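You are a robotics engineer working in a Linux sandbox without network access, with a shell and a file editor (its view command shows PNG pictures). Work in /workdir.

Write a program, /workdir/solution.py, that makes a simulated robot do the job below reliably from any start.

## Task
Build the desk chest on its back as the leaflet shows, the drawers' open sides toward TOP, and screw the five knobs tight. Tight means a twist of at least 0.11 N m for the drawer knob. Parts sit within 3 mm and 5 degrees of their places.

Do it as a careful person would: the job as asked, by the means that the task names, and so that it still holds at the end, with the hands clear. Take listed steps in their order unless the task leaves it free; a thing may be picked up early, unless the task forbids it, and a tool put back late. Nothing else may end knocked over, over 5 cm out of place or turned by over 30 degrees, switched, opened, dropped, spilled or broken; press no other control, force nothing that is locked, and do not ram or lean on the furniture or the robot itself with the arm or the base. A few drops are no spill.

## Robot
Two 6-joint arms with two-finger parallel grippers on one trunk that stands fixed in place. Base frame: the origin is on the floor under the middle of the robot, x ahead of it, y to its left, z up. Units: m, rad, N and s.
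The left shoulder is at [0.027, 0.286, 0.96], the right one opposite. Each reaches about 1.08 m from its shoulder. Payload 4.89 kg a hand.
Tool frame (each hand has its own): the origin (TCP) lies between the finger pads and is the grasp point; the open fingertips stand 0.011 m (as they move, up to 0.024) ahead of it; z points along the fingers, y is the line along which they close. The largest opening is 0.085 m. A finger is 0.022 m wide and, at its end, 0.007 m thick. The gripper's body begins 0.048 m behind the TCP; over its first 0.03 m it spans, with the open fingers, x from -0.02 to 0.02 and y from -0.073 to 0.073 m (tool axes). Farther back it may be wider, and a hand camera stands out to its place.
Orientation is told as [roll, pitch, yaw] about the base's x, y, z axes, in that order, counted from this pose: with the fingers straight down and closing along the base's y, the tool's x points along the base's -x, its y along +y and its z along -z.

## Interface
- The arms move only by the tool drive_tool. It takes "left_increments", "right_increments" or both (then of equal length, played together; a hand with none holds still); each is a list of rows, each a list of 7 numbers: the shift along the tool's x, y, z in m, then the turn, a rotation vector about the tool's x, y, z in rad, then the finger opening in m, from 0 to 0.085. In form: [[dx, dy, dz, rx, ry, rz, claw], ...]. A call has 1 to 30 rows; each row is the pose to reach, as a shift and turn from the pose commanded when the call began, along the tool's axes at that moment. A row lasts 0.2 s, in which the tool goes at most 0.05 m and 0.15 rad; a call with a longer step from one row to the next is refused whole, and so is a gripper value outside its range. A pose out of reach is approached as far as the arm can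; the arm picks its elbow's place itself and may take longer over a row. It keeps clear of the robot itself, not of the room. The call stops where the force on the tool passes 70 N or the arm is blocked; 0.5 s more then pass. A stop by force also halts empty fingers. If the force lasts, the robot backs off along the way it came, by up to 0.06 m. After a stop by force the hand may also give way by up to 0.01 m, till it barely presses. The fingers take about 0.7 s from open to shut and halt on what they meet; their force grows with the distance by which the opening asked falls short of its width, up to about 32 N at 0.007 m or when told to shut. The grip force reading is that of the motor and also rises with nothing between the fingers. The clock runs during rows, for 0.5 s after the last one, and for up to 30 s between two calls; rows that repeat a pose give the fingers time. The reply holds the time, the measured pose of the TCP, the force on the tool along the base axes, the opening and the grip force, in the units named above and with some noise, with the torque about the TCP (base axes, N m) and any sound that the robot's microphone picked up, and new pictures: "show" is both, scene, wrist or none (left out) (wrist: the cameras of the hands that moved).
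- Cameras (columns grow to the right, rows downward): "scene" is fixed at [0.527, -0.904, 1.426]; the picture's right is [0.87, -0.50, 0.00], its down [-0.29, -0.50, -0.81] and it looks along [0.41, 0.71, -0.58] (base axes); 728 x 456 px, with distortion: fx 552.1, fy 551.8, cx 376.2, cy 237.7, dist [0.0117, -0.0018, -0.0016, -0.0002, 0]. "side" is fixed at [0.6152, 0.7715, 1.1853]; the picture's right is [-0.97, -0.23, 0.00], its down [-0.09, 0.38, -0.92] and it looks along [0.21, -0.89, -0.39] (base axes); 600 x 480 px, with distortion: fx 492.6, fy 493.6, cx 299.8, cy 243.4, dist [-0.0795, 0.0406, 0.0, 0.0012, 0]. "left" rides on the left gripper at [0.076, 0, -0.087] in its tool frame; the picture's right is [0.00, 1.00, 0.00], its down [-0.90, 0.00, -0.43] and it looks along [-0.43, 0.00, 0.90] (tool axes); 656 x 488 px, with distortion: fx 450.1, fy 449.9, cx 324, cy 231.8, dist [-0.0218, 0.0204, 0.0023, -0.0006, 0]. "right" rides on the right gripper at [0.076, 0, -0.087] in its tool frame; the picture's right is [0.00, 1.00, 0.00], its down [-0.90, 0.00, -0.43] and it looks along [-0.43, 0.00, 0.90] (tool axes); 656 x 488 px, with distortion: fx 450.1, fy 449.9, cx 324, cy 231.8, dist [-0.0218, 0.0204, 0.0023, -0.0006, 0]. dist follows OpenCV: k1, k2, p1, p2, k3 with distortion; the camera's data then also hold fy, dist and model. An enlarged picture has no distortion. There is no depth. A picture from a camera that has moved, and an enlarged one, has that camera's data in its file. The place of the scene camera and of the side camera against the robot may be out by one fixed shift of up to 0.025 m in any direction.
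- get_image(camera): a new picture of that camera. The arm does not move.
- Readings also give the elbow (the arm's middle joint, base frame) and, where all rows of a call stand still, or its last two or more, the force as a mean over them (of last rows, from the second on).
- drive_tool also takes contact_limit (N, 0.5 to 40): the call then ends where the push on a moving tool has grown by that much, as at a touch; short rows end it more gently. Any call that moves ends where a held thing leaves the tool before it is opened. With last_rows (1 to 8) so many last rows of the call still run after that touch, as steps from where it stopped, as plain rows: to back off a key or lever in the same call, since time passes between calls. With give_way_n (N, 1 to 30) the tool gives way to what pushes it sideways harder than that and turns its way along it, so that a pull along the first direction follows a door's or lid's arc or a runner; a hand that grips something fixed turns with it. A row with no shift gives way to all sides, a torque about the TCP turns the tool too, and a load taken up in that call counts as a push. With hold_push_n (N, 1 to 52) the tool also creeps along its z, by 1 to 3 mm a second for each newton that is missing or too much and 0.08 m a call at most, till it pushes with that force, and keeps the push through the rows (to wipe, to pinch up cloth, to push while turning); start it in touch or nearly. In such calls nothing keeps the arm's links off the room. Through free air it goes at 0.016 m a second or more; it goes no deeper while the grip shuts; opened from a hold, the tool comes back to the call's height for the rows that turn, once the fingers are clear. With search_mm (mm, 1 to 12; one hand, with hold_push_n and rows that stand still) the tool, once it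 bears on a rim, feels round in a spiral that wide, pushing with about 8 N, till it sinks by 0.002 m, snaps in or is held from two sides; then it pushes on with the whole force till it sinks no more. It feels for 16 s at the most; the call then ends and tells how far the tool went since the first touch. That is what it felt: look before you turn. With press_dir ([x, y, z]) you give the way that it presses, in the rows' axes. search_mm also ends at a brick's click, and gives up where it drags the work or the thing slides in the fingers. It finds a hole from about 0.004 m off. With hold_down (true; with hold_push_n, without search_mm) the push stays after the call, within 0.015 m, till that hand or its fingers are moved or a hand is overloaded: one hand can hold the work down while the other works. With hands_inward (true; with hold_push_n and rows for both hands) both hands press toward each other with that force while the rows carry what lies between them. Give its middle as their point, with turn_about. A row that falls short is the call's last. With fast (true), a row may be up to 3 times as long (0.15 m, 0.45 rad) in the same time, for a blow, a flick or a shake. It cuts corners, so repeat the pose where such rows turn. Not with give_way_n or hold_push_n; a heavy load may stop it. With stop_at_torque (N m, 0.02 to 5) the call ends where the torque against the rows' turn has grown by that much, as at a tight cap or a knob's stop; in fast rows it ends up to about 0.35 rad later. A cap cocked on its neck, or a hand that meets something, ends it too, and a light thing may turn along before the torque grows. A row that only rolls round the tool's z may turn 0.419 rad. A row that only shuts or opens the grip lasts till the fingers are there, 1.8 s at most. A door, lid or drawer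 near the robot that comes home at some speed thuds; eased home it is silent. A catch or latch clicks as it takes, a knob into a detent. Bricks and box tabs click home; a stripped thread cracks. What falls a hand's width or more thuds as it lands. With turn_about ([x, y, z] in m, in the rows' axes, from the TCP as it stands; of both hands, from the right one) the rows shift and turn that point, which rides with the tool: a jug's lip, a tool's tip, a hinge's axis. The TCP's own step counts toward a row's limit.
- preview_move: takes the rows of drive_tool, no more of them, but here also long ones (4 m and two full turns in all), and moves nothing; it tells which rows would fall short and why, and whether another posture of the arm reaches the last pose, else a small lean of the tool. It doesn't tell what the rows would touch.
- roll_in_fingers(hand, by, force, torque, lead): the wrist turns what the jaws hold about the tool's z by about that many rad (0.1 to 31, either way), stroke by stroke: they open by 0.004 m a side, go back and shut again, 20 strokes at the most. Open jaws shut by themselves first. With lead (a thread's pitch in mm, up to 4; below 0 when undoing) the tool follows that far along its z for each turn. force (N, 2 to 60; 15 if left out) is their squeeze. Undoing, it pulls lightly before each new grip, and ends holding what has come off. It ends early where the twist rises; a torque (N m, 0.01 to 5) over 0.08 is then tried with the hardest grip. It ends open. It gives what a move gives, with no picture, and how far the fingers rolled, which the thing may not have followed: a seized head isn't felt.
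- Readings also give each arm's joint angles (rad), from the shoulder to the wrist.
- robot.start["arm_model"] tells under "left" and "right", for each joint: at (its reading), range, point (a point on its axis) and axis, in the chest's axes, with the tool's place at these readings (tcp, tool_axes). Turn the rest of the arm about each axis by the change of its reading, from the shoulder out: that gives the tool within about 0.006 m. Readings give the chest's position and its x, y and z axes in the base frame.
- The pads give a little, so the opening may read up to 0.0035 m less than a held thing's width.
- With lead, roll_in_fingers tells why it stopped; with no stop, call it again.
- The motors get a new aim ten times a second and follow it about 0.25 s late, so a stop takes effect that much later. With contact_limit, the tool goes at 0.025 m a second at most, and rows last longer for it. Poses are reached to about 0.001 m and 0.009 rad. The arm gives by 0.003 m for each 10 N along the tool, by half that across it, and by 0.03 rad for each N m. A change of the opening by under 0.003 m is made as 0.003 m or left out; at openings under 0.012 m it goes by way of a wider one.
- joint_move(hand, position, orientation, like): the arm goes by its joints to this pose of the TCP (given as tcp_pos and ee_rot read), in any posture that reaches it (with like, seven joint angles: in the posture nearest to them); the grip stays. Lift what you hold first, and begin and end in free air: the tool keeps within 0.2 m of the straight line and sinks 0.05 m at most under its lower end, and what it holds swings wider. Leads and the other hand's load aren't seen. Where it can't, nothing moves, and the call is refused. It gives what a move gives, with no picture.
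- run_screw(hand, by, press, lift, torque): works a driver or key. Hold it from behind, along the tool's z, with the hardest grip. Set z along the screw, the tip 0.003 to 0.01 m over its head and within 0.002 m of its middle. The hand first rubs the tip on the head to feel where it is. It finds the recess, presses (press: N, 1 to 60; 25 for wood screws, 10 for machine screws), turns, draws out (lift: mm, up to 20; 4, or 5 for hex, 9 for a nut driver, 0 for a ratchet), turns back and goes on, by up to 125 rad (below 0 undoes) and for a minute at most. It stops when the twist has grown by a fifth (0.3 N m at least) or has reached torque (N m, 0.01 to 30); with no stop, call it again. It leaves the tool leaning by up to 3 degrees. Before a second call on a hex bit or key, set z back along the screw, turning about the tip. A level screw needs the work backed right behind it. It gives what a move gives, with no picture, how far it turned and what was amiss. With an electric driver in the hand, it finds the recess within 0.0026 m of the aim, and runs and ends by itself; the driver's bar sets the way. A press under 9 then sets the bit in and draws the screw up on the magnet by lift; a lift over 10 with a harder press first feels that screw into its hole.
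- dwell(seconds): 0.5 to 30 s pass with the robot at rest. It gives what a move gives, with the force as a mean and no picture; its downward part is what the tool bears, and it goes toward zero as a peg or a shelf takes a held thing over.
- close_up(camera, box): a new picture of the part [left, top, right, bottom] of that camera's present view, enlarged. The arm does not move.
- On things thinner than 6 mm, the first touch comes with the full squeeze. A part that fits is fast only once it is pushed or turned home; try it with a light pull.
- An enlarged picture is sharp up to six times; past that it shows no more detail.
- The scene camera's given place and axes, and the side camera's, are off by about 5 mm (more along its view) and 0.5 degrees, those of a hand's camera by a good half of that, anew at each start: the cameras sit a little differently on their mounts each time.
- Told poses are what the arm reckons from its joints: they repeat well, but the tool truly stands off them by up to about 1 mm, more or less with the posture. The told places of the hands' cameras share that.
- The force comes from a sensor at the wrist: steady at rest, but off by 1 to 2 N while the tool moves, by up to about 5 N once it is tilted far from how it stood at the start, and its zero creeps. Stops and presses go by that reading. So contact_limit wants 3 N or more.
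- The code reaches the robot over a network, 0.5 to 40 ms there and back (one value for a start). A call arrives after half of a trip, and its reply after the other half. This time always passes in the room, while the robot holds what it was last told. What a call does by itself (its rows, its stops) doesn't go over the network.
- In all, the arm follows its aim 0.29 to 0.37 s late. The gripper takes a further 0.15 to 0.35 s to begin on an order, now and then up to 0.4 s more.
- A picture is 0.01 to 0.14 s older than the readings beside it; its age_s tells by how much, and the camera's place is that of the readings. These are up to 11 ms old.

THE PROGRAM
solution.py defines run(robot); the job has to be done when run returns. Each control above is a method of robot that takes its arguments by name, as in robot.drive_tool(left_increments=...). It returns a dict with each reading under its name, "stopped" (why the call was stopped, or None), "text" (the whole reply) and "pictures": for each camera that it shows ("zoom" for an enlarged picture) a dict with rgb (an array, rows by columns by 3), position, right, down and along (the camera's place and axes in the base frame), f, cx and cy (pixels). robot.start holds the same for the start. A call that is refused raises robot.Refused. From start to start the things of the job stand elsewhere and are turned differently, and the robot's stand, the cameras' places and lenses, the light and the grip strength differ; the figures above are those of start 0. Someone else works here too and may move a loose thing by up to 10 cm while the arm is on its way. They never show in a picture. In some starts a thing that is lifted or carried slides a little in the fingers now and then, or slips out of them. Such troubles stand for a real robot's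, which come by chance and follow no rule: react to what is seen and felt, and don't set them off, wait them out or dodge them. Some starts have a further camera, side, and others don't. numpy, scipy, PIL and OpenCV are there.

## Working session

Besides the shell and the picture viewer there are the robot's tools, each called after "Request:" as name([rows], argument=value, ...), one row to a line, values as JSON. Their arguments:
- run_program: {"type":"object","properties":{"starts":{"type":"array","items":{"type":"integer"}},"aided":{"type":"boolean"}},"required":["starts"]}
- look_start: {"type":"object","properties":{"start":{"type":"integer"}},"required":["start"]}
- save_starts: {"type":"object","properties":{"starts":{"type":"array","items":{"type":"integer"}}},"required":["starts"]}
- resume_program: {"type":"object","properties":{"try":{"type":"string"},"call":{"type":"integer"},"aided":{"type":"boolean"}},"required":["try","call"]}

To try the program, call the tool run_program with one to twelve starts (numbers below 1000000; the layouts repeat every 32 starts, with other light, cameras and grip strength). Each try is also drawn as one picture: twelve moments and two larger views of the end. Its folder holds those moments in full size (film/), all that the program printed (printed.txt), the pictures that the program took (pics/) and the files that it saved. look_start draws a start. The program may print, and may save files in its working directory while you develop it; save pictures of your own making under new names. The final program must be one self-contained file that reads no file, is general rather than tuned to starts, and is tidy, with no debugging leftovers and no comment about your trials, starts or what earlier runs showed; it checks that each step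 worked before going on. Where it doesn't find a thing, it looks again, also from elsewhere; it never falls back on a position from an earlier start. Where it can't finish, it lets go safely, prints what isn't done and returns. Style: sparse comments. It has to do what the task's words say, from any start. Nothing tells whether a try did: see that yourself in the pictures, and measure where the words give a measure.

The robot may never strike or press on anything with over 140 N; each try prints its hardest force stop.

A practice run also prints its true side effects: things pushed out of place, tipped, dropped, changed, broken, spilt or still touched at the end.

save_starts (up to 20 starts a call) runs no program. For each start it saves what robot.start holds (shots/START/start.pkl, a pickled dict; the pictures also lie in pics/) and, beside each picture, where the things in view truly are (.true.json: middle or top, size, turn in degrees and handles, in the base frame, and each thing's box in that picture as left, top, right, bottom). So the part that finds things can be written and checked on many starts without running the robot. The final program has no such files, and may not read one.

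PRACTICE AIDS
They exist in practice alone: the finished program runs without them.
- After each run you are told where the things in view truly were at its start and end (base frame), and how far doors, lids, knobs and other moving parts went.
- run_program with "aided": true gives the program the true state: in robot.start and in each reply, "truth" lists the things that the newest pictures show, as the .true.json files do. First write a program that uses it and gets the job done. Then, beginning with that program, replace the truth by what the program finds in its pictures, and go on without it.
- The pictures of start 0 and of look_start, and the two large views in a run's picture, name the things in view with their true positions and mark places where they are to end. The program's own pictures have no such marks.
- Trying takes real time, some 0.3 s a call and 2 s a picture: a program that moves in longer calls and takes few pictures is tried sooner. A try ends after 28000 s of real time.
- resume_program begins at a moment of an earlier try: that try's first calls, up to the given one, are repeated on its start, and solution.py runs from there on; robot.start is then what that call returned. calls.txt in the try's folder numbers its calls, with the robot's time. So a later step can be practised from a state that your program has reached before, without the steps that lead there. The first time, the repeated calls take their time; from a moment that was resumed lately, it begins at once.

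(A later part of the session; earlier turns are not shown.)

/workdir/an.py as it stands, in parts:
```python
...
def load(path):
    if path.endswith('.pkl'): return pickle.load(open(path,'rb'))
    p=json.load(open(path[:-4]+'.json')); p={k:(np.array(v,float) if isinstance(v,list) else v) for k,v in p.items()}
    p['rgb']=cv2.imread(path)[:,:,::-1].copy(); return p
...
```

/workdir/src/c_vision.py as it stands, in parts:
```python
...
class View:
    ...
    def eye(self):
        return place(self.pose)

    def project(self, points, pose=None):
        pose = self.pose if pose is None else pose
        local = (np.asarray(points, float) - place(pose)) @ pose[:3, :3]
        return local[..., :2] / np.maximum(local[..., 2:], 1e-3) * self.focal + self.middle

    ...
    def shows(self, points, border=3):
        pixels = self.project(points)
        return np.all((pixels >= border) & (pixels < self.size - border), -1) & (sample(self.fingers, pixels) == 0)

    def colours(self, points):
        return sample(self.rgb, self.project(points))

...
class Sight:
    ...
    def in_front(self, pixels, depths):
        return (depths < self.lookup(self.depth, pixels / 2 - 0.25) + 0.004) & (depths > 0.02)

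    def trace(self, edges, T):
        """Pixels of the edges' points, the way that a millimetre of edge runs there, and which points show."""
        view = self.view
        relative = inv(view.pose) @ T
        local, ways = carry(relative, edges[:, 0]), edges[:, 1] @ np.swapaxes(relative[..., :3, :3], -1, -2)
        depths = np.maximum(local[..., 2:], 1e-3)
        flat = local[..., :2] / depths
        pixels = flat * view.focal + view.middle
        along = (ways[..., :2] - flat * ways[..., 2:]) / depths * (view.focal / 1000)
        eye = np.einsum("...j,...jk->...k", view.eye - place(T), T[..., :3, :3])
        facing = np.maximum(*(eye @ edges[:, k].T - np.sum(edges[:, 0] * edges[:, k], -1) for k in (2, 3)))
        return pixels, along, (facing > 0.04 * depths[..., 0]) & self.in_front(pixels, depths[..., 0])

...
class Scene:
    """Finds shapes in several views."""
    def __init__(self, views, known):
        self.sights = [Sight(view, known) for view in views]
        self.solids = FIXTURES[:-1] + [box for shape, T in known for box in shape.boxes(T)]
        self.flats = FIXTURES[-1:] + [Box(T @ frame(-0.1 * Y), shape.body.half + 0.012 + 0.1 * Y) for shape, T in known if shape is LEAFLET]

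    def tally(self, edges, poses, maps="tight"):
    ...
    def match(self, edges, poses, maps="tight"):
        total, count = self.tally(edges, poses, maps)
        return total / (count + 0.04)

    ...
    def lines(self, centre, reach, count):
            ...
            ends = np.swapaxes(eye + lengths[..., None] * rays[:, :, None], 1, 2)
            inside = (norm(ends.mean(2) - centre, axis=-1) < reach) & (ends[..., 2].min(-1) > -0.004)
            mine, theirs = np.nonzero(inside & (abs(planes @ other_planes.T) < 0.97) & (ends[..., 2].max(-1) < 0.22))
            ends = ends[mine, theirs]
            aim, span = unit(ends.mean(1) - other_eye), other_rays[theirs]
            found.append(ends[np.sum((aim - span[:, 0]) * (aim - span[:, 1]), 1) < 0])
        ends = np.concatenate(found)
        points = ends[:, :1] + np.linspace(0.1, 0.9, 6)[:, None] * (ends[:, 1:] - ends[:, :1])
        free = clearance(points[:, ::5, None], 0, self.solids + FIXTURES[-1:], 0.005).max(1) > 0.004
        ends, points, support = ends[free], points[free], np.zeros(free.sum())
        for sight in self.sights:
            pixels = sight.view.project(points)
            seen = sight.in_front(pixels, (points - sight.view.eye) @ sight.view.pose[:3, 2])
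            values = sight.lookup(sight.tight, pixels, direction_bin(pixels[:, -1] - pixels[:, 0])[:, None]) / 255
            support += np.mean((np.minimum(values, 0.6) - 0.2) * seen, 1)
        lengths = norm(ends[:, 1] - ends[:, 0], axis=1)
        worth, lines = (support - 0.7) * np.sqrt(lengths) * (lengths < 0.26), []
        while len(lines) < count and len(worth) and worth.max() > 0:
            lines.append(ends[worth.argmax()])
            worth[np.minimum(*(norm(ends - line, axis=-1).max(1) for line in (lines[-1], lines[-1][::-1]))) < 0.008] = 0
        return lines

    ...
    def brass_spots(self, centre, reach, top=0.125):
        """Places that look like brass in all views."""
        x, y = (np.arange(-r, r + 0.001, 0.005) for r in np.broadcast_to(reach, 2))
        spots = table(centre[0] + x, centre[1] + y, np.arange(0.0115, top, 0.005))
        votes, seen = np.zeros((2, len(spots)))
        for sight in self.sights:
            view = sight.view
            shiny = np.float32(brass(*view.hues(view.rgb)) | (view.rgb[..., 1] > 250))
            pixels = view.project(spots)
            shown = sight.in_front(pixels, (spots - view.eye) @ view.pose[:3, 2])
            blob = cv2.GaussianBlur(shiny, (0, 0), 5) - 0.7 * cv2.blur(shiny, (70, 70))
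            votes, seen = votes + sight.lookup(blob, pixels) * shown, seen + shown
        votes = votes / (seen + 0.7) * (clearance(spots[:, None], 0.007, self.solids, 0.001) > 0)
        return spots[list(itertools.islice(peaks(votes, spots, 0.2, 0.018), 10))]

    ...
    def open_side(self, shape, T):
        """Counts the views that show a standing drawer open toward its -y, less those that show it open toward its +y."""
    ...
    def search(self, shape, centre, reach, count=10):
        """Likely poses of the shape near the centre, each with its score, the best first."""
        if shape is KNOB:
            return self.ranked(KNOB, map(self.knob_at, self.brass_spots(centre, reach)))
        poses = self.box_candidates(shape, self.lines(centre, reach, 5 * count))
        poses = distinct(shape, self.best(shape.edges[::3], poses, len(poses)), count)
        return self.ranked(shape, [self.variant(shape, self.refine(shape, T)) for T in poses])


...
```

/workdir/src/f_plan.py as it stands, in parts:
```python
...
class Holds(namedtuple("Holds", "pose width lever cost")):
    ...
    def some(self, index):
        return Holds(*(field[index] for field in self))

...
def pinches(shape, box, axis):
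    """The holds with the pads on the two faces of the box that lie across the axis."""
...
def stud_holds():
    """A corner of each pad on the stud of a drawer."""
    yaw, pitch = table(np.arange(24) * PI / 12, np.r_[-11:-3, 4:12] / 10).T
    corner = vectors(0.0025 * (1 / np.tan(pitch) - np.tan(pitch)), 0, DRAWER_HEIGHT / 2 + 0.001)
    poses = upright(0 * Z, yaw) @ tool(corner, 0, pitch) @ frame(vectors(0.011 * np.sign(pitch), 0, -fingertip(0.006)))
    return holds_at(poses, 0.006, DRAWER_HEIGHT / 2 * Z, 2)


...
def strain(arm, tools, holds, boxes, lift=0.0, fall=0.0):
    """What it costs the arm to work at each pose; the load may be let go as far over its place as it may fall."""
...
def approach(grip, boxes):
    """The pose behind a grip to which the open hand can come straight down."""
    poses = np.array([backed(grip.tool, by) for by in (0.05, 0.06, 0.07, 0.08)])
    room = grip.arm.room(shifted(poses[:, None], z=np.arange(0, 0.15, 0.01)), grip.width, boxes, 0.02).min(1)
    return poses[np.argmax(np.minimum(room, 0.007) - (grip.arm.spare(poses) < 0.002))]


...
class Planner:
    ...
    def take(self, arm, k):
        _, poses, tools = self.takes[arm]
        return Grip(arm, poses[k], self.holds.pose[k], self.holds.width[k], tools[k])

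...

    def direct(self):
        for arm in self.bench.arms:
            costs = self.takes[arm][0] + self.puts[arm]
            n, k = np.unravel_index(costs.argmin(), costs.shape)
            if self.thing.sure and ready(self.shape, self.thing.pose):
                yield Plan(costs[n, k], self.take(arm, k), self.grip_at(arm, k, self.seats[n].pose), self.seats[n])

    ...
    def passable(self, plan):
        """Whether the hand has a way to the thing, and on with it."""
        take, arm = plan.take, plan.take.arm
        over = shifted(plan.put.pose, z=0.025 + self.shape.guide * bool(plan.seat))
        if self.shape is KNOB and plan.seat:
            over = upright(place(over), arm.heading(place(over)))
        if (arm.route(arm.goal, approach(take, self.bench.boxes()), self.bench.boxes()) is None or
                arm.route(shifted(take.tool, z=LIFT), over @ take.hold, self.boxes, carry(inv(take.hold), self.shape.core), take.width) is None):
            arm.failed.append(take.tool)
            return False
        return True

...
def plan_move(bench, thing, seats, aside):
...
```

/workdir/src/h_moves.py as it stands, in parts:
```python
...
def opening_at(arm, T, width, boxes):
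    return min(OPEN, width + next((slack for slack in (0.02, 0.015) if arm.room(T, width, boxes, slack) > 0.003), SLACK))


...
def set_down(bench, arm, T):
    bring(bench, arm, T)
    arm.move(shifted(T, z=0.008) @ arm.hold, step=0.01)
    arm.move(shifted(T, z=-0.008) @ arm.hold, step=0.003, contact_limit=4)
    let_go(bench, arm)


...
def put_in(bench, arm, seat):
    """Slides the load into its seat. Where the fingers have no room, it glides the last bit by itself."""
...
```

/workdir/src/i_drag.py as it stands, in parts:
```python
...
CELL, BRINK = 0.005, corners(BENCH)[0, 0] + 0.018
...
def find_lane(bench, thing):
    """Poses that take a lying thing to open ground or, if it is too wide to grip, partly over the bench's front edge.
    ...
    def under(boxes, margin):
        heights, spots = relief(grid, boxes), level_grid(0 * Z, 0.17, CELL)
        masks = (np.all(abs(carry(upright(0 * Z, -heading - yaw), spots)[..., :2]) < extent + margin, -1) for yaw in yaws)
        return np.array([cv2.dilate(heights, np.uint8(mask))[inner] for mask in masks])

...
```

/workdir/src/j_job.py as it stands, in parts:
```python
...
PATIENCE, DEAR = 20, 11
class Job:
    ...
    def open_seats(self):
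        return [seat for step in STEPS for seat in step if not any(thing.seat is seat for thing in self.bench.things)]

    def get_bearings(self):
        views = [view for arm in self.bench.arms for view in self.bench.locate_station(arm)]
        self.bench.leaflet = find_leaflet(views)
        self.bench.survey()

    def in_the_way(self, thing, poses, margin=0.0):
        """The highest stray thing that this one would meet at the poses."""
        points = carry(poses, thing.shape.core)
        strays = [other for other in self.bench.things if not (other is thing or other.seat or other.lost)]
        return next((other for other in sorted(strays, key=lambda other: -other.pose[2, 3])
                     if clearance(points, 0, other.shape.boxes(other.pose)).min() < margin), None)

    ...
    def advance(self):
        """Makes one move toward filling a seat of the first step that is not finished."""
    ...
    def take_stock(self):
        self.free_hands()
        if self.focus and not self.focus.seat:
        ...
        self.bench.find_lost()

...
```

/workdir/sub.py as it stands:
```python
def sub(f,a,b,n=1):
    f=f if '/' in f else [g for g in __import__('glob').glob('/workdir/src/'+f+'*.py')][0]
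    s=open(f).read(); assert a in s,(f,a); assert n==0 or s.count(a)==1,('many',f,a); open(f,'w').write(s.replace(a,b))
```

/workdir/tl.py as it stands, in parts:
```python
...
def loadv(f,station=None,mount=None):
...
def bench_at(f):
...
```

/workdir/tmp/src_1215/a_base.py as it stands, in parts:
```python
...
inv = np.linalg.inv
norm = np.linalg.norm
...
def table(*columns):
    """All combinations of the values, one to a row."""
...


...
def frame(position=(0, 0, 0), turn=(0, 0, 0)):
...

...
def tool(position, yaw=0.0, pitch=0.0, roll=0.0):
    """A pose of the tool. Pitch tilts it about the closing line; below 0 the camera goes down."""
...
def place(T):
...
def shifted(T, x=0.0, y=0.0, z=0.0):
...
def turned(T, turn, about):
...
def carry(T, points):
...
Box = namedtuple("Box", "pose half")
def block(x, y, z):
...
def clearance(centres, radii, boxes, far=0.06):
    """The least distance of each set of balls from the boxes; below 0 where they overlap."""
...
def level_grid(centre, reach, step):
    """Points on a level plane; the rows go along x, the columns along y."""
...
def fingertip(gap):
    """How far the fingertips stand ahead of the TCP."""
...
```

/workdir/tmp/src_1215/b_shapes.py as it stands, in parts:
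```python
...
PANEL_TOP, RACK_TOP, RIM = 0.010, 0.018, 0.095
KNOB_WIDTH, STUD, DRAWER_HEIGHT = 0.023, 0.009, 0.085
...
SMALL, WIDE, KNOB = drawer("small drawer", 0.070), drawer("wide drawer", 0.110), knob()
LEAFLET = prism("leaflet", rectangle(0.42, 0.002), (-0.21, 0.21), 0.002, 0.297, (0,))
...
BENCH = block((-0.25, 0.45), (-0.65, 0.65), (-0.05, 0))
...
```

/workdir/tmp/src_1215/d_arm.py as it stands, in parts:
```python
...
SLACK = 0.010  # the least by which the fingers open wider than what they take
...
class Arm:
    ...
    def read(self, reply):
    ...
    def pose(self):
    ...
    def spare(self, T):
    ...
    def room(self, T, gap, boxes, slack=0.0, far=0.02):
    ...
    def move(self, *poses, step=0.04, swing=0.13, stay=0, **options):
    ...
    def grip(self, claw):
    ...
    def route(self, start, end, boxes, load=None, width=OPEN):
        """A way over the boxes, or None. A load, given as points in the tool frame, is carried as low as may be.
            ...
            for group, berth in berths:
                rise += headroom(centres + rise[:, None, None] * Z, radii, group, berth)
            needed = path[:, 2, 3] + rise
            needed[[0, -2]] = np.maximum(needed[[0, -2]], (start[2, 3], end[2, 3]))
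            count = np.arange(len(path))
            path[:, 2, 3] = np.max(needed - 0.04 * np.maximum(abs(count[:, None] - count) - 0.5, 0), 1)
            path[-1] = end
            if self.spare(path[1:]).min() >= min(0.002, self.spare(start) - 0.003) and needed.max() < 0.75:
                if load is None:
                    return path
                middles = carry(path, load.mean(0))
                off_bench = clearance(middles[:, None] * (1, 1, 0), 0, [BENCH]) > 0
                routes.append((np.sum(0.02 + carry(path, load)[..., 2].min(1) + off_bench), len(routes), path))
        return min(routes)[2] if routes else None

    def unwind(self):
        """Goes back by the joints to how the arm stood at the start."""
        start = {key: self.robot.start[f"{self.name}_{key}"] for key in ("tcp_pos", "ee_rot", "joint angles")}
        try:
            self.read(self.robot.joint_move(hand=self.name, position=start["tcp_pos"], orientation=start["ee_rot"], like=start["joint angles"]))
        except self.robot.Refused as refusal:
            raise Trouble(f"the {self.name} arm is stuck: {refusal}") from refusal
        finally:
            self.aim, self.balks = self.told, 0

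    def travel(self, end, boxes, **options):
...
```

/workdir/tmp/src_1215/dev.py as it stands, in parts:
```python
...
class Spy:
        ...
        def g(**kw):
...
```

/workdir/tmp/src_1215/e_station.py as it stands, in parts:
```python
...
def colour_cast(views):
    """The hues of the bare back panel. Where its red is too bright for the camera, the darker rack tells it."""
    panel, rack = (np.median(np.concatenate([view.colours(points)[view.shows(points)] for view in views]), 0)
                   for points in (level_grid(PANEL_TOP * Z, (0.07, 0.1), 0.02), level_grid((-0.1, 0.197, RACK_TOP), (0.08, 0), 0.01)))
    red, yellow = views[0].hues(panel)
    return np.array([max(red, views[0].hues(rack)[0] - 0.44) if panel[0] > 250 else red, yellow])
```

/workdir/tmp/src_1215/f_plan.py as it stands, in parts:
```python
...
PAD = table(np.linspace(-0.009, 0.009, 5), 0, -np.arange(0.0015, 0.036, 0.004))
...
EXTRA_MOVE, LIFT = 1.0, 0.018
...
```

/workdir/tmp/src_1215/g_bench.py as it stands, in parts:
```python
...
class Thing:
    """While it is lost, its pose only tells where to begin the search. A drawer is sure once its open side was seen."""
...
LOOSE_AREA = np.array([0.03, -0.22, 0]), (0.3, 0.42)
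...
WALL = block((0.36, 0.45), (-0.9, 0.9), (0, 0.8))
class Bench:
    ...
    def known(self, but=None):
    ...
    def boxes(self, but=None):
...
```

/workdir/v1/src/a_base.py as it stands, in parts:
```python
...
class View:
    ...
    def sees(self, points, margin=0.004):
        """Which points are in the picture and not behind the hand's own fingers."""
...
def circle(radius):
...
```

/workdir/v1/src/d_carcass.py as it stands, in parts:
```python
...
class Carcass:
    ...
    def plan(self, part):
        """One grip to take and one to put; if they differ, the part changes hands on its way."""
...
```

```bash
cd /workdir; python3 - <<'EOF'
from sub import sub
sub('a_','''def turned(T, turn, about):
    return frame(about, turn) @ frame(-np.asarray(about)) @ T


''','')
EOF
grep -n "turned(" src/*.py; tail -12 tl.py | cut -c1-220; cat tmp/dr.py | head -30; ls runs/051_start128/state_* | tr '\n' ' ' | cut -c1-900
```

```text
        _casts[key]=np.zeros(2)
        fs=sorted(glob.glob(key[0]+f'/*_cal_{key[1]}.png'))[1:9]
        if fs:
            last=pickle.load(open(fs[-1][:-4]+'.pkl','rb'))
            _casts[key]=colour_cast([loadv(g,last['station'],last['mount']) for g in fs])
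        else: _casts[key]=np.array([0.13,0.29])
    return _casts[key]
def bench_at(f):
    st=pickle.load(open(f,'rb')); st=st.get('state',st); seats=list(itertools.chain(*STEPS)); job=Job(FakeRobot()); b=job.bench; b.leaflet=st['leaflet']
    for a,v in zip(b.arms,st['arms']): a.station,a.mount,a.aim=v[:3]; a.told=a.aim
    for t,(p,l,s) in zip(b.things,st['things']): t.pose,t.lost,t.seat,t.sure=p,l,None if s is None else seats[s],True
    return job,b
from tl import *
job,b=bench_at('runs/045_start74/state_20.pkl')
thing=b.things[4]; lane=find_lane(b,thing)
(lie, half), boxes = lie_of(thing), b.boxes(thing)
print(lie.round(3),half,b.leaflet.round(3), lane[:8,:3,3].round(3))
yaw, pitch = table(np.arange(24) * PI / 12, np.arange(-4, 5) / 4).T
gaps = np.clip(2 / np.maximum(abs(np.sin(yaw)) / half[0], abs(np.cos(yaw)) / half[1]) - 0.04, 0, 0.078)
tools = lie @ tool(vectors(0, 0, half[2] + 0.011 * abs(np.sin(pitch))), yaw, pitch) @ frame(vectors(0, 0, -fingertip(gaps)))
paths=(lane[:28] @ inv(thing.pose))[:, None] @ tools
for arm in b.arms:
    c=[(arm.spare(paths) > 0.01), (arm.room(paths, gaps, boxes) > 0.002), (arm.spare(raised(paths, 0.04)) > 0.01)]
    print([int(x[0].sum()) for x in c], (c[0]&c[1])[0].sum(),(c[0]&c[1]&c[2])[0].sum(), arm.spare(paths)[0].max())
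runs/051_start128/state_1021.pkl runs/051_start128/state_1063.pkl runs/051_start128/state_1099.pkl runs/051_start128/state_1116.pkl runs/051_start128/state_1133.pkl runs/051_start128/state_1150.pkl runs/051_start128/state_1167.pkl runs/051_start128/state_1184.pkl runs/051_start128/state_1201.pkl runs/051_start128/state_1218.pkl runs/051_start128/state_1235.pkl runs/051_start128/state_1252.pkl runs/051_start128/state_126.pkl runs/051_start128/state_144.pkl runs/051_start128/state_178.pkl runs/051_start128/state_211.pkl runs/051_start128/state_243.pkl runs/051_start128/state_276.pkl runs/051_start128/state_308.pkl runs/051_start128/state_340.pkl runs/051_start128/state_374.pkl runs/051_start128/state_406.pkl runs/051_start128/state_444.pkl runs/051_start128/state_462.pkl runs/051_start128/state_494.pkl runs/051_start128/state_51.pkl runs/051_start128/state_526.pkl runs/051_start128/state_5
```

```bash
cd /workdir; cat > tmp/land.py <<'EOF'
import glob,re,numpy as np
rows=[]
for f in sorted(glob.glob('runs/0[345]*/log.txt')):
    L=open(f).read().split('\n')
    for i,l in enumerate(L):
        m=re.match(r'TROUBLE a (.*) slipped',l)
        if not m or m[1] not in('small drawer','wide drawer','knob'): continue
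        forced=any('FORCED' in x for x in L[i-4:i])
        at=None; land=None
        for x in L[i+1:]:
            if x.startswith('ADVANCE'): break
            s=re.match(r' search \S+ %s \[(.*?)\] \[([\d.]*).*?(?:T\[(.*?)\]|$)'%m[1],x)
            if s:
                if at is None: at=np.array(s[1].split(),float)
                if s[2] and float(s[2])>0.56 and land is None: land=np.array(s[3].split(),float)
        z=None
        for x in L[i-4:i]:
            q=re.search(r'FORCED.*T\[(.*?)\]',x)
            if q: z=float(q[1].split()[2])
        if z is None:
            q=re.search(r'T\[(.*?)\]',L[i-3]); z=float(q[1].split()[2])-0.04 if q else 0
        if at is not None: rows.append((m[1][0],forced,at[0],at[1],z,land,f[5:17]))
for r in sorted(rows,key=lambda r:(r[0],r[4])):
    d=None if r[5] is None else np.linalg.norm(r[5][:2]-r[2:4])
    if d is None or d>0.04: print(r[0],'F' if r[1] else 'n','%.2f %.2f z%.2f'%r[2:5],'->', 'lost '+r[6] if d is None else '%.2f %.2f %.2f d%.2f'%(*r[5],d))
print(len(rows), {k:sum(r[0]==k for r in rows) for k in 'swk'}, 'high',{k:sum(r[0]==k and r[4]>0.12 for r in rows) for k in 'swk'})
EOF
python3 tmp/land.py
```

```text
k n -0.15 -0.09 z0.01 -> -0.19 -0.11 0.01 d0.05
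k n 0.07 -0.28 z0.01 -> 0.07 -0.19 0.01 d0.09
k n -0.12 -0.32 z0.02 -> -0.07 -0.35 0.01 d0.05
k F 0.12 -0.46 z0.04 -> -0.01 -0.40 0.01 d0.14
k F 0.05 -0.20 z0.06 -> 0.08 -0.25 0.01 d0.06
k n -0.10 -0.01 z0.10 -> -0.18 -0.04 0.01 d0.08
k n 0.01 -0.15 z0.11 -> 0.01 -0.22 0.01 d0.07
k F -0.12 -0.05 z0.11 -> -0.14 -0.13 0.01 d0.09
k F 0.01 0.05 z0.13 -> lost 051_start129
k F -0.06 -0.07 z0.14 -> -0.12 -0.09 0.01 d0.06
k F 0.01 -0.07 z0.14 -> lost 051_start129
k F -0.05 0.07 z0.14 -> -0.18 0.13 0.01 d0.14
k F 0.01 0.07 z0.14 -> -0.05 0.06 0.11 d0.06
s n -0.08 -0.26 z0.07 -> -0.10 -0.32 0.04 d0.06
s F -0.15 -0.14 z0.09 -> -0.07 -0.22 0.03 d0.11
s n 0.14 -0.21 z0.09 -> 0.19 -0.25 0.04 d0.06
s F -0.16 -0.09 z0.09 -> -0.12 -0.19 0.02 d0.10
s F -0.08 -0.23 z0.09 -> -0.14 -0.28 0.03 d0.08
s n -0.08 -0.18 z0.16 -> -0.08 -0.24 0.04 d0.06
s F -0.12 0.02 z0.16 -> -0.16 0.15 0.05 d0.14
s F -0.10 -0.13 z0.16 -> -0.14 -0.18 0.04 d0.06
s F -0.11 0.07 z0.16 -> -0.18 0.09 0.02 d0.08
s F -0.02 -0.13 z0.16 -> -0.11 -0.42 0.04 d0.30
s F -0.02 -0.16 z0.16 -> 0.04 -0.31 0.05 d0.16
s F -0.04 -0.16 z0.16 -> -0.05 -0.27 0.03 d0.11
s F -0.09 -0.02 z0.16 -> lost 051_start133
w F -0.05 -0.26 z0.09 -> -0.02 -0.31 0.02 d0.06
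w F 0.06 -0.26 z0.15 -> 0.13 -0.26 0.02 d0.07
w F 0.00 -0.17 z0.16 -> -0.06 -0.26 0.03 d0.11
w F 0.04 -0.01 z0.17 -> 0.17 -0.02 0.02 d0.14
50 {'s': 18, 'w': 8, 'k': 24} high {'s': 10, 'w': 5, 'k': 8}
```

```bash
cd /workdir; cat > tmp/e.py <<'EOF'
from sub import sub
sub('j_', '''        self.get_bearings()
        fewest, moves, unsure = math.inf, 0, False
        while self.open_seats() and moves < PATIENCE:
            try:
                self.take_stock() if unsure else self.advance()
                unsure = False
            except Trouble as trouble:
''', '''        fewest, moves, unsure = math.inf, 0, False
        while self.open_seats() and moves < PATIENCE:
            try:
                if self.bench.leaflet is None:
                    self.get_bearings()
                elif unsure:
                    self.take_stock()
                else:
                    self.advance()
                unsure = False
            except (Trouble, ValueError) as trouble:
''')
sub('j_', '''        except Trouble as trouble:
            print("Stopped:", trouble)
''', '''        except Exception as error:
            print("Stopped:", error)
''')
sub('j_', '''                put_in(bench, plan.put.arm, plan.seat) if plan.seat else set_down(bench, plan.put.arm, plan.put.pose)
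''', '''                if plan.seat:
                    put_in(bench, plan.put.arm, plan.seat)
                else:
                    set_down(bench, plan.put.arm, plan.put.pose)
''')
EOF
PYTHONPATH=.:$PYTHONPATH python3 tmp/e.py; awk 'length>130{print FILENAME":"FNR": "$0}' src/?_*.py
```

```text
src/b_shapes.py:121:     solids = [block((-0.0105, 0.0105), (-0.0105, 0.0105), (-0.0005, 0.010)), block((-0.006, 0.006), (-0.006, 0.006), (-0.0115, 0))]
src/b_shapes.py:138: FIXTURES = [BENCH, block((-0.0907, 0.0963), (-0.14, 0.14), (0, PANEL_TOP)), block((-0.111, 0.117), (-0.048, 0.048), (0, PANEL_TOP)),
src/c_vision.py:49:                 cv2.circle(self.fingers, self.project(centre).astype(int).tolist(), int((radius + 0.003) / depth * self.focal[0]), 1, -1)
src/c_vision.py:109:         found = [cv2.createLineSegmentDetector().detect(np.clip(128 + 110 * (layer - np.median(layer)), 0, 255).astype(np.uint8))[0]
src/c_vision.py:180:         self.flats = FIXTURES[-1:] + [Box(T @ frame(-0.1 * Y), shape.body.half + 0.012 + 0.1 * Y) for shape, T in known if shape is LEAFLET]
src/c_vision.py:231:                 merit = here * (here >= profile[:, 1:-3]) * (here > profile[:, 3:-1]) * np.exp(-0.5 * (offsets[2:-2] / slack) ** 2)
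src/c_vision.py:233:                 miss = offsets[2:-2][at[1]] + np.clip((right - left)[at] / (4 * here - 2 * left - 2 * right + 1e-6)[at], -0.5, 0.5)
src/c_vision.py:243:                 step = np.linalg.solve(weighted.T @ slopes + np.diag(stiffness), weighted.T @ misses - (stiffness * moved)[:, None])
src/c_vision.py:326:             scores.append(cv2.filter2D(total / np.maximum(seen, 1), -1, sum(weight * mask / mask.sum() for weight, mask in parts)))
src/c_vision.py:375:             if abs(eye[1]) > 0.3 * norm(eye) and sight.in_front(sight.view.project(points), (points - sight.view.eye) @ sight.view.pose[:3, 2]).all():
src/c_vision.py:412:         swing = 0.012 * norm(relative[:, :3, 2] - Z, axis=1) if shape is KNOB else abs(abs(relative[:, :3, :3]) @ half - half).max(1)
src/d_arm.py:156:             return (centres, radii) if load is None else (np.concatenate([centres, carry(path, load)], 1), np.r_[radii, [0.004] * len(load)])
src/d_arm.py:190:             self.read(self.robot.joint_move(hand=self.name, position=start["tcp_pos"], orientation=start["ee_rot"], like=start["joint angles"]))
src/e_station.py:87:                    for points in (level_grid(PANEL_TOP * Z, (0.07, 0.1), 0.02), level_grid((-0.1, 0.197, RACK_TOP), (0.08, 0), 0.01)))
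src/f_plan.py:45:     touching = [clearance(carry(tips, PAD + way * (half[1] - 0.001) * Y)[..., None, :], 0, shape.solids, 0.001) < 0 for way in (-1, 1)]
src/f_plan.py:63:     pitch, height, aside, bite = table(np.arange(-31, 32) / 10, (0.0035, 0.0015), (-0.003, 0, 0.003), (0.004, 0.006, 0.0085, 0.011)).T
src/f_plan.py:74:         groups += [pinches(shape, wall, wall.half.argmin()) for wall in shape.solids[:-1] if wall.half.argmin() != 1] + [stud_holds()]
src/f_plan.py:147:         self.puts = {arm: np.array([self.put_costs(arm, seat) + 0.3 * rank for rank, seat in enumerate(seats)]) for arm in bench.arms}
src/f_plan.py:203:         options = [(self.takes[arm][0] + rest_costs[n] + to_come[n], arm, n) for arm in self.bench.arms for n in range(len(rests))]
src/f_plan.py:209:             costs = costs[:, None] + strain(arm, poses[:, None] @ holds.pose[first], holds.some(first), self.boxes, 0.04) + self.takes[arm][0][first]
src/f_plan.py:216:                     again = strain(other, poses[:, None] @ holds.pose[second], holds.some(second), self.boxes, 0.04) + later[second]
src/f_plan.py:230:                 arm.route(shifted(take.tool, z=LIFT), over @ take.hold, self.boxes, carry(inv(take.hold), self.shape.core), take.width) is None):
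src/f_plan.py:255:     free = (np.minimum(arm.spare(tools), arm.spare(shifted(tools, z=0.03))) > 0.01) & (arm.room(tools, KNOB_WIDTH, boxes, SLACK) > 0.002)
src/g_bench.py:36: SURVEY = [(-0.08, -0.05, 0.3, 1.3), (0.08, -0.15, 0.5, 1.25), (-0.02, -0.42, 0, 1.3), (0.12, -0.42, -0.3, 1.1), (0, -0.25, -0.7, 1.15)]
src/g_bench.py:50:             self.things += [Thing([other for other in step if other.shape is seat.shape], frame(LOOSE_AREA[0]), True) for seat in step]
src/g_bench.py:219:                     score, T = max([(scene.score(thing.shape, T), T)] + scene.search(thing.shape, place(T), 0.03 + size), key=lambda pair: pair[0])
src/h_moves.py:39:     arm.travel(approach(grip, bench.boxes()), bench.boxes(), claw=opening_at(arm, grip.tool, grip.width, bench.boxes(thing)), stay=2)
src/i_drag.py:39:     fixed = FIXTURES + [WALL] + LEAFLET.boxes(bench.leaflet) + [box for other in bench.things if other.seat for box in other.shape.boxes(other.pose)]
src/i_drag.py:45:         goal = (under(fixed, 0.012) < 0.001) & (abs(spots[..., 0] - BRINK) < CELL) & off_middle & (norm(spots - place(lie), axis=-1) > 0.04)
src/i_drag.py:52:     graph = csr_matrix(((toll.flat[there] * norm(moves * (2, 1, 1), axis=1))[downhill], (here[downhill], there[downhill])), (nodes.size,) * 2)
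src/j_job.py:67:         stray = self.in_the_way(thing, np.concatenate([shifted(lane[min(3, len(lane) - 1):], z=-fall) for fall in (0, RACK_TOP)]), 0.007)
src/j_job.py:113:                     arm.move(shifted(arm.goal, z=-carry(arm.pose @ inv(arm.hold), arm.load.shape.core)[:, 2].min()), contact_limit=4)
```

```bash
cd /workdir; cat > tmp/e.py <<'EOF'
from sub import sub
sub('b_','''(-0.0005, 0.010)), block((-0.006, 0.006), (-0.006, 0.006), (-0.0115, 0))]''','''(-0.0005, 0.010)),
              block((-0.006, 0.006), (-0.006, 0.006), (-0.0115, 0))]''')
sub('b_','''FIXTURES = [BENCH, block((-0.0907, 0.0963), (-0.14, 0.14), (0, PANEL_TOP)), block((-0.111, 0.117), (-0.048, 0.048), (0, PANEL_TOP)),
            block((-0.043, 0.033), (-0.16, 0.16), (0, PANEL_TOP)), block((-0.203, 0.14), (0.187, 0.453), (0, RACK_TOP))]''',
'''PANEL = block((-0.0907, 0.0963), (-0.14, 0.14), (0, PANEL_TOP))
STOPS = [block((-0.111, 0.117), (-0.048, 0.048), (0, PANEL_TOP)), block((-0.043, 0.033), (-0.16, 0.16), (0, PANEL_TOP))]
RACK = block((-0.203, 0.14), (0.187, 0.453), (0, RACK_TOP))
FIXTURES = [BENCH, PANEL, *STOPS, RACK]''')
sub('c_','''                cv2.circle(self.fingers, self.project(centre).astype(int).tolist(), int((radius + 0.003) / depth * self.focal[0]), 1, -1)
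''','''                size = int((radius + 0.003) / depth * self.focal[0])
                cv2.circle(self.fingers, self.project(centre).astype(int).tolist(), size, 1, -1)
''')
sub('c_','''        found = [cv2.createLineSegmentDetector().detect(np.clip(128 + 110 * (layer - np.median(layer)), 0, 255).astype(np.uint8))[0]
                 for layer in np.moveaxis(self.tones, -1, 0)[:2]]
''','''        layers = [np.clip(128 + 110 * (layer - np.median(layer)), 0, 255) for layer in np.moveaxis(self.tones, -1, 0)[:2]]
        found = [cv2.createLineSegmentDetector().detect(layer.astype(np.uint8))[0] for layer in layers]
''')
sub('c_','''        self.solids = FIXTURES[:-1] + [box for shape, T in known for box in shape.boxes(T)]
        self.flats = FIXTURES[-1:] + [Box(T @ frame(-0.1 * Y), shape.body.half + 0.012 + 0.1 * Y) for shape, T in known if shape is LEAFLET]
''','''        self.solids = [BENCH, PANEL, *STOPS] + [box for shape, T in known for box in shape.boxes(T)]
        self.flats = [RACK] + [Box(T @ frame(-0.1 * Y), shape.body.half + 0.012 + 0.1 * Y)
                               for shape, T in known if shape is LEAFLET]
''')
sub('c_','self.solids + FIXTURES[-1:], 0.005)','self.solids + [RACK], 0.005)')
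sub('c_','''                merit = here * (here >= profile[:, 1:-3]) * (here > profile[:, 3:-1]) * np.exp(-0.5 * (offsets[2:-2] / slack) ** 2)
                at = np.arange(len(points)), merit.argmax(1)
                miss = offsets[2:-2][at[1]] + np.clip((right - left)[at] / (4 * here - 2 * left - 2 * right + 1e-6)[at], -0.5, 0.5)
''','''                crest = (here >= profile[:, 1:-3]) & (here > profile[:, 3:-1])
                merit = here * crest * np.exp(-0.5 * (offsets[2:-2] / slack) ** 2)
                at = np.arange(len(points)), merit.argmax(1)
                fraction = (right - left)[at] / (4 * here - 2 * left - 2 * right + 1e-6)[at]
                miss = offsets[2:-2][at[1]] + np.clip(fraction, -0.5, 0.5)
''')
sub('c_','''                step = np.linalg.solve(weighted.T @ slopes + np.diag(stiffness), weighted.T @ misses - (stiffness * moved)[:, None])
''','''                step = np.linalg.solve(weighted.T @ slopes + np.diag(stiffness),
                                       weighted.T @ misses - (stiffness * moved)[:, None])
''')
sub('c_','''            scores.append(cv2.filter2D(total / np.maximum(seen, 1), -1, sum(weight * mask / mask.sum() for weight, mask in parts)))
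''','''            kernel = sum(weight * mask / mask.sum() for weight, mask in parts)
            scores.append(cv2.filter2D(total / np.maximum(seen, 1), -1, kernel))
''')
sub('c_','''            if abs(eye[1]) > 0.3 * norm(eye) and sight.in_front(sight.view.project(points), (points - sight.view.eye) @ sight.view.pose[:3, 2]).all():
''','''            if abs(eye[1]) > 0.3 * norm(eye) and sight.sees(points).all():
''')
sub('c_','''    def trace(self, edges, T):
''','''    def sees(self, points):
        return self.in_front(self.view.project(points), (points - self.view.eye) @ self.view.pose[:3, 2])

    def trace(self, edges, T):
''')
sub('c_','''            seen = sight.in_front(pixels, (points - sight.view.eye) @ sight.view.pose[:3, 2])
''','')
sub('c_','''(np.minimum(values, 0.6) - 0.2) * seen, 1)''','''(np.minimum(values, 0.6) - 0.2) * sight.sees(points), 1)''')
sub('c_','''            pixels = view.project(spots)
            shown = sight.in_front(pixels, (spots - view.eye) @ view.pose[:3, 2])
''','''            pixels, shown = view.project(spots), sight.sees(spots)
''')
sub('c_','''        swing = 0.012 * norm(relative[:, :3, 2] - Z, axis=1) if shape is KNOB else abs(abs(relative[:, :3, :3]) @ half - half).max(1)
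''','''        if shape is KNOB:
            swing = 0.012 * norm(relative[:, :3, 2] - Z, axis=1)
        else:
            swing = abs(abs(relative[:, :3, :3]) @ half - half).max(1)
''')
sub('d_','''            return (centres, radii) if load is None else (np.concatenate([centres, carry(path, load)], 1), np.r_[radii, [0.004] * len(load)])
''','''            if load is None:
                return centres, radii
            return np.concatenate([centres, carry(path, load)], 1), np.r_[radii, [0.004] * len(load)]
''')
sub('d_','''        start = {key: self.robot.start[f"{self.name}_{key}"] for key in ("tcp_pos", "ee_rot", "joint angles")}
''','''        position, turn, angles = (self.robot.start[f"{self.name}_{key}"] for key in ("tcp_pos", "ee_rot", "joint angles"))
''')
sub('d_','''position=start["tcp_pos"], orientation=start["ee_rot"], like=start["joint angles"]))''','''position=position, orientation=turn, like=angles))''')
sub('e_','''    panel, rack = (np.median(np.concatenate([view.colours(points)[view.shows(points)] for view in views]), 0)
                   for points in (level_grid(PANEL_TOP * Z, (0.07, 0.1), 0.02), level_grid((-0.1, 0.197, RACK_TOP), (0.08, 0), 0.01)))
''','''    patches = level_grid(PANEL_TOP * Z, (0.07, 0.1), 0.02), level_grid((-0.1, 0.197, RACK_TOP), (0.08, 0), 0.01)
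    panel, rack = (np.median(np.concatenate([view.colours(points)[view.shows(points)] for view in views]), 0)
                   for points in patches)
''')
sub('f_','''    touching = [clearance(carry(tips, PAD + way * (half[1] - 0.001) * Y)[..., None, :], 0, shape.solids, 0.001) < 0 for way in (-1, 1)]
''','''    touching = [clearance(carry(tips, PAD + way * (half[1] - 0.001) * Y)[..., None, :], 0, shape.solids, 0.001) < 0
                for way in (-1, 1)]
''')
sub('f_','''    pitch, height, aside, bite = table(np.arange(-31, 32) / 10, (0.0035, 0.0015), (-0.003, 0, 0.003), (0.004, 0.006, 0.0085, 0.011)).T
''','''    pitch, height, aside, bite = table(np.arange(-31, 32) / 10, (0.0035, 0.0015), (-0.003, 0, 0.003),
                                       (0.004, 0.006, 0.0085, 0.011)).T
''')
sub('f_','''        groups += [pinches(shape, wall, wall.half.argmin()) for wall in shape.solids[:-1] if wall.half.argmin() != 1] + [stud_holds()]
''','''        groups += [pinches(shape, wall, wall.half.argmin()) for wall in shape.solids[:-1] if wall.half.argmin() != 1]
        groups.append(stud_holds())
''')
sub('f_','''for rank, seat in enumerate(seats)]) for arm in bench.arms}''','''for rank, seat in enumerate(seats)])
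                     for arm in bench.arms}''')
sub('f_','''        options = [(self.takes[arm][0] + rest_costs[n] + to_come[n], arm, n) for arm in self.bench.arms for n in range(len(rests))]
''','''        options = [(self.takes[arm][0] + rest_costs[n] + to_come[n], arm, n) for arm in puts for n in range(len(rests))]
''')
sub('f_','''            costs = costs[:, None] + strain(arm, poses[:, None] @ holds.pose[first], holds.some(first), self.boxes, 0.04) + self.takes[arm][0][first]
''','''            costs = costs[:, None] + self.strain_at(arm, poses, first) + self.takes[arm][0][first]
''')
sub('f_','''                    again = strain(other, poses[:, None] @ holds.pose[second], holds.some(second), self.boxes, 0.04) + later[second]
                    after = np.minimum(after, again.min(1))
''','''                    after = np.minimum(after, np.min(self.strain_at(other, poses, second) + later[second], 1))
''')
sub('f_','''    def direct(self):
''','''    def strain_at(self, arm, poses, chosen):
        return strain(arm, poses[:, None] @ self.holds.pose[chosen], self.holds.some(chosen), self.boxes, 0.04)

    def direct(self):
''')
sub('f_','''        if (arm.route(arm.goal, approach(take, self.bench.boxes()), self.bench.boxes()) is None or
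                arm.route(shifted(take.tool, z=LIFT), over @ take.hold, self.boxes, carry(inv(take.hold), self.shape.core), take.width) is None):
''','''        load = carry(inv(take.hold), self.shape.core)
        if (arm.route(arm.goal, approach(take, self.bench.boxes()), self.bench.boxes()) is None or
                arm.route(shifted(take.tool, z=LIFT), over @ take.hold, self.boxes, load, take.width) is None):
''')
sub('f_','''    free = (np.minimum(arm.spare(tools), arm.spare(shifted(tools, z=0.03))) > 0.01) & (arm.room(tools, KNOB_WIDTH, boxes, SLACK) > 0.002)
''','''    in_reach = np.minimum(arm.spare(tools), arm.spare(shifted(tools, z=0.03))) > 0.01
    free = in_reach & (arm.room(tools, KNOB_WIDTH, boxes, SLACK) > 0.002)
''')
sub('g_','''(-0.02, -0.42, 0, 1.3), (0.12, -0.42, -0.3, 1.1), (0, -0.25, -0.7, 1.15)]''','''(-0.02, -0.42, 0, 1.3), (0.12, -0.42, -0.3, 1.1),
          (0, -0.25, -0.7, 1.15)]''')
sub('g_','''            self.things += [Thing([other for other in step if other.shape is seat.shape], frame(LOOSE_AREA[0]), True) for seat in step]
''','''            for shape in (seat.shape for seat in step):
                self.things.append(Thing([seat for seat in step if seat.shape is shape], frame(LOOSE_AREA[0]), lost=True))
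''')
sub('g_','''                    score, T = max([(scene.score(thing.shape, T), T)] + scene.search(thing.shape, place(T), 0.03 + size), key=lambda pair: pair[0])
''','''                    fits = [(scene.score(thing.shape, T), T)] + scene.search(thing.shape, place(T), 0.03 + size)
                    score, T = max(fits, key=lambda fit: fit[0])
''')
sub('h_','''    arm.travel(approach(grip, bench.boxes()), bench.boxes(), claw=opening_at(arm, grip.tool, grip.width, bench.boxes(thing)), stay=2)
''','''    opening = opening_at(arm, grip.tool, grip.width, bench.boxes(thing))
    arm.travel(approach(grip, bench.boxes()), bench.boxes(), claw=opening, stay=2)
''')
sub('i_d','''    fixed = FIXTURES + [WALL] + LEAFLET.boxes(bench.leaflet) + [box for other in bench.things if other.seat for box in other.shape.boxes(other.pose)]
''','''    built = [box for other in bench.things if other.seat for box in other.shape.boxes(other.pose)]
    fixed = FIXTURES + [WALL] + LEAFLET.boxes(bench.leaflet) + built
''')
sub('i_d','''        goal = (under(fixed, 0.012) < 0.001) & (abs(spots[..., 0] - BRINK) < CELL) & off_middle & (norm(spots - place(lie), axis=-1) > 0.04)
''','''        at_brink = (abs(spots[..., 0] - BRINK) < CELL) & (norm(spots - place(lie), axis=-1) > 0.04)
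        goal = (under(fixed, 0.012) < 0.001) & at_brink & off_middle
''')
sub('i_d','''    graph = csr_matrix(((toll.flat[there] * norm(moves * (2, 1, 1), axis=1))[downhill], (here[downhill], there[downhill])), (nodes.size,) * 2)
''','''    tolls = toll.flat[there] * norm(moves * (2, 1, 1), axis=1)
    graph = csr_matrix((tolls[downhill], (here[downhill], there[downhill])), (nodes.size,) * 2)
''')
sub('j_','''        stray = self.in_the_way(thing, np.concatenate([shifted(lane[min(3, len(lane) - 1):], z=-fall) for fall in (0, RACK_TOP)]), 0.007)
''','''        ahead = lane[min(3, len(lane) - 1):]
        stray = self.in_the_way(thing, np.concatenate([ahead, shifted(ahead, z=-RACK_TOP)]), 0.007)
''')
sub('j_','''                    arm.move(shifted(arm.goal, z=-carry(arm.pose @ inv(arm.hold), arm.load.shape.core)[:, 2].min()), contact_limit=4)
''','''                    height = carry(arm.pose @ inv(arm.hold), arm.load.shape.core)[:, 2].min()
                    arm.move(shifted(arm.goal, z=-height), contact_limit=4)
''')
EOF
PYTHONPATH=.:$PYTHONPATH python3 tmp/e.py; awk 'length>130{print FILENAME":"FNR}' src/?_*.py; cat > tmp/t.py <<'EOF'
from tl import *
job,b=bench_at('runs/051_start128/state_610.pkl')
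for t in b.things:
    if not t.seat and t.shape in (WIDE,KNOB):
        p=plan_move(b,t,t.seats,False); print(t.shape.name, place(t.pose), p and round(p.cost,2))
t=[t for t in b.things if t.shape is WIDE and t.pose[2,2]<0.5][0]
l=find_lane(b,t); print(len(l))
vs=[loadv(f) for f in sorted(glob.glob('runs/051_start133/*_rev_r.png')) if 182<int(f.split('/')[-1][:3])<189]
job,b=bench_at(vs[-1].name[:-4]+'.pkl'); sc=Scene(vs,b.known())
print([(round(s,2),place(T)) for s,T in sc.search(SMALL,np.array([0.1,0.1,0.03]),0.17)[:3]])
vs=[loadv(f) for f in sorted(glob.glob('runs/051_start135/*_rev_l.png')) if 238<int(f.split('/')[-1][:3])<246]
job,b=bench_at(vs[-1].name[:-4]+'.pkl'); sc=Scene(vs,b.known())
print([(round(s,2),place(T)) for s,T in sc.search(KNOB,np.array([0.012,0.068,0.03]),0.17)[:3]])
vs=[loadv(f) for f in sorted(glob.glob('runs/051_start132/*_study_r.png'))[:2]]
job,b=bench_at(vs[-1].name[:-4]+'.pkl')
for t in b.things[10:15]: print(Scene(vs,b.known(t)).open_side(t.shape,t.pose),end=' ')
for f in sorted(glob.glob('runs/051_start132/state_4*.pkl')):
    job,b=bench_at(f)
    for t in b.things:
        if t.shape is SMALL and t.pose[2,2]<0.5 and not t.lost:
            p=plan_move(b,t,t.seats,False); g=p.take; print(f[-8:],p.cost,g.width,carry(g.hold,(0,0,fingertip(g.width))),np.arccos(-g.tool[2,2]),place(p.put.pose))
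print(colour_cast([loadv(f) for f in sorted(glob.glob('runs/051_start132/*_cal_r.png'))[1:]]))
EOF
PYTHONPATH=.:$PYTHONPATH python3 tmp/t.py
```

```text
wide drawer [ 0.1303 -0.2556  0.0245] 11.36
wide drawer [ 0.0629 -0.3489  0.0415] 3.12
knob [-0.2    -0.0997  0.0114] 1.22
knob [-0.206   0.0087  0.0118] 1.19
knob [-0.2048 -0.3817  0.0118] 1.19
knob [ 0.0814 -0.4972  0.0125] 1.4
knob [-0.0041 -0.4478  0.0115] 1.27
37
[(np.float64(0.46), array([ 0.1963, -0.0598,  0.0495])), (np.float64(0.45), array([ 0.1944, -0.0612,  0.0464])), (np.float64(0.44), array([ 0.2045, -0.0587,  0.0398]))]
[(np.float64(0.73), array([-0.0493,  0.0649,  0.1061])), (np.float64(0.36), array([-0.0501,  0.0613,  0.118 ])), (np.float64(0.36), array([-0.0453,  0.0574,  0.1033]))]
0 0 0 0 2.0 _436.pkl 5.751441945156481 0.07 [ 0.     -0.01    0.0085] 0.923105825594552 [-0.1    -0.24    0.0425]
_462.pkl 5.729984004765919 0.07 [ 0.     -0.01    0.0085] 0.9194951407864679 [-0.1    -0.24    0.0425]
_488.pkl 5.73206628439744 0.07 [ 0.     -0.01    0.0085] 0.9156027700384746 [-0.1    -0.24    0.0425]
[0.1802 0.3409]
```

```bash
cd /workdir; cat src/?_*.py > solution.py; python3 -c "import solution" && rm -rf __pycache__; cp -r src tmp/src_clean1; df -h /workdir | tail -1; du -sh runs
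```

```text
/dev/vda        252G   16G   66G  20% /
15G	runs
```

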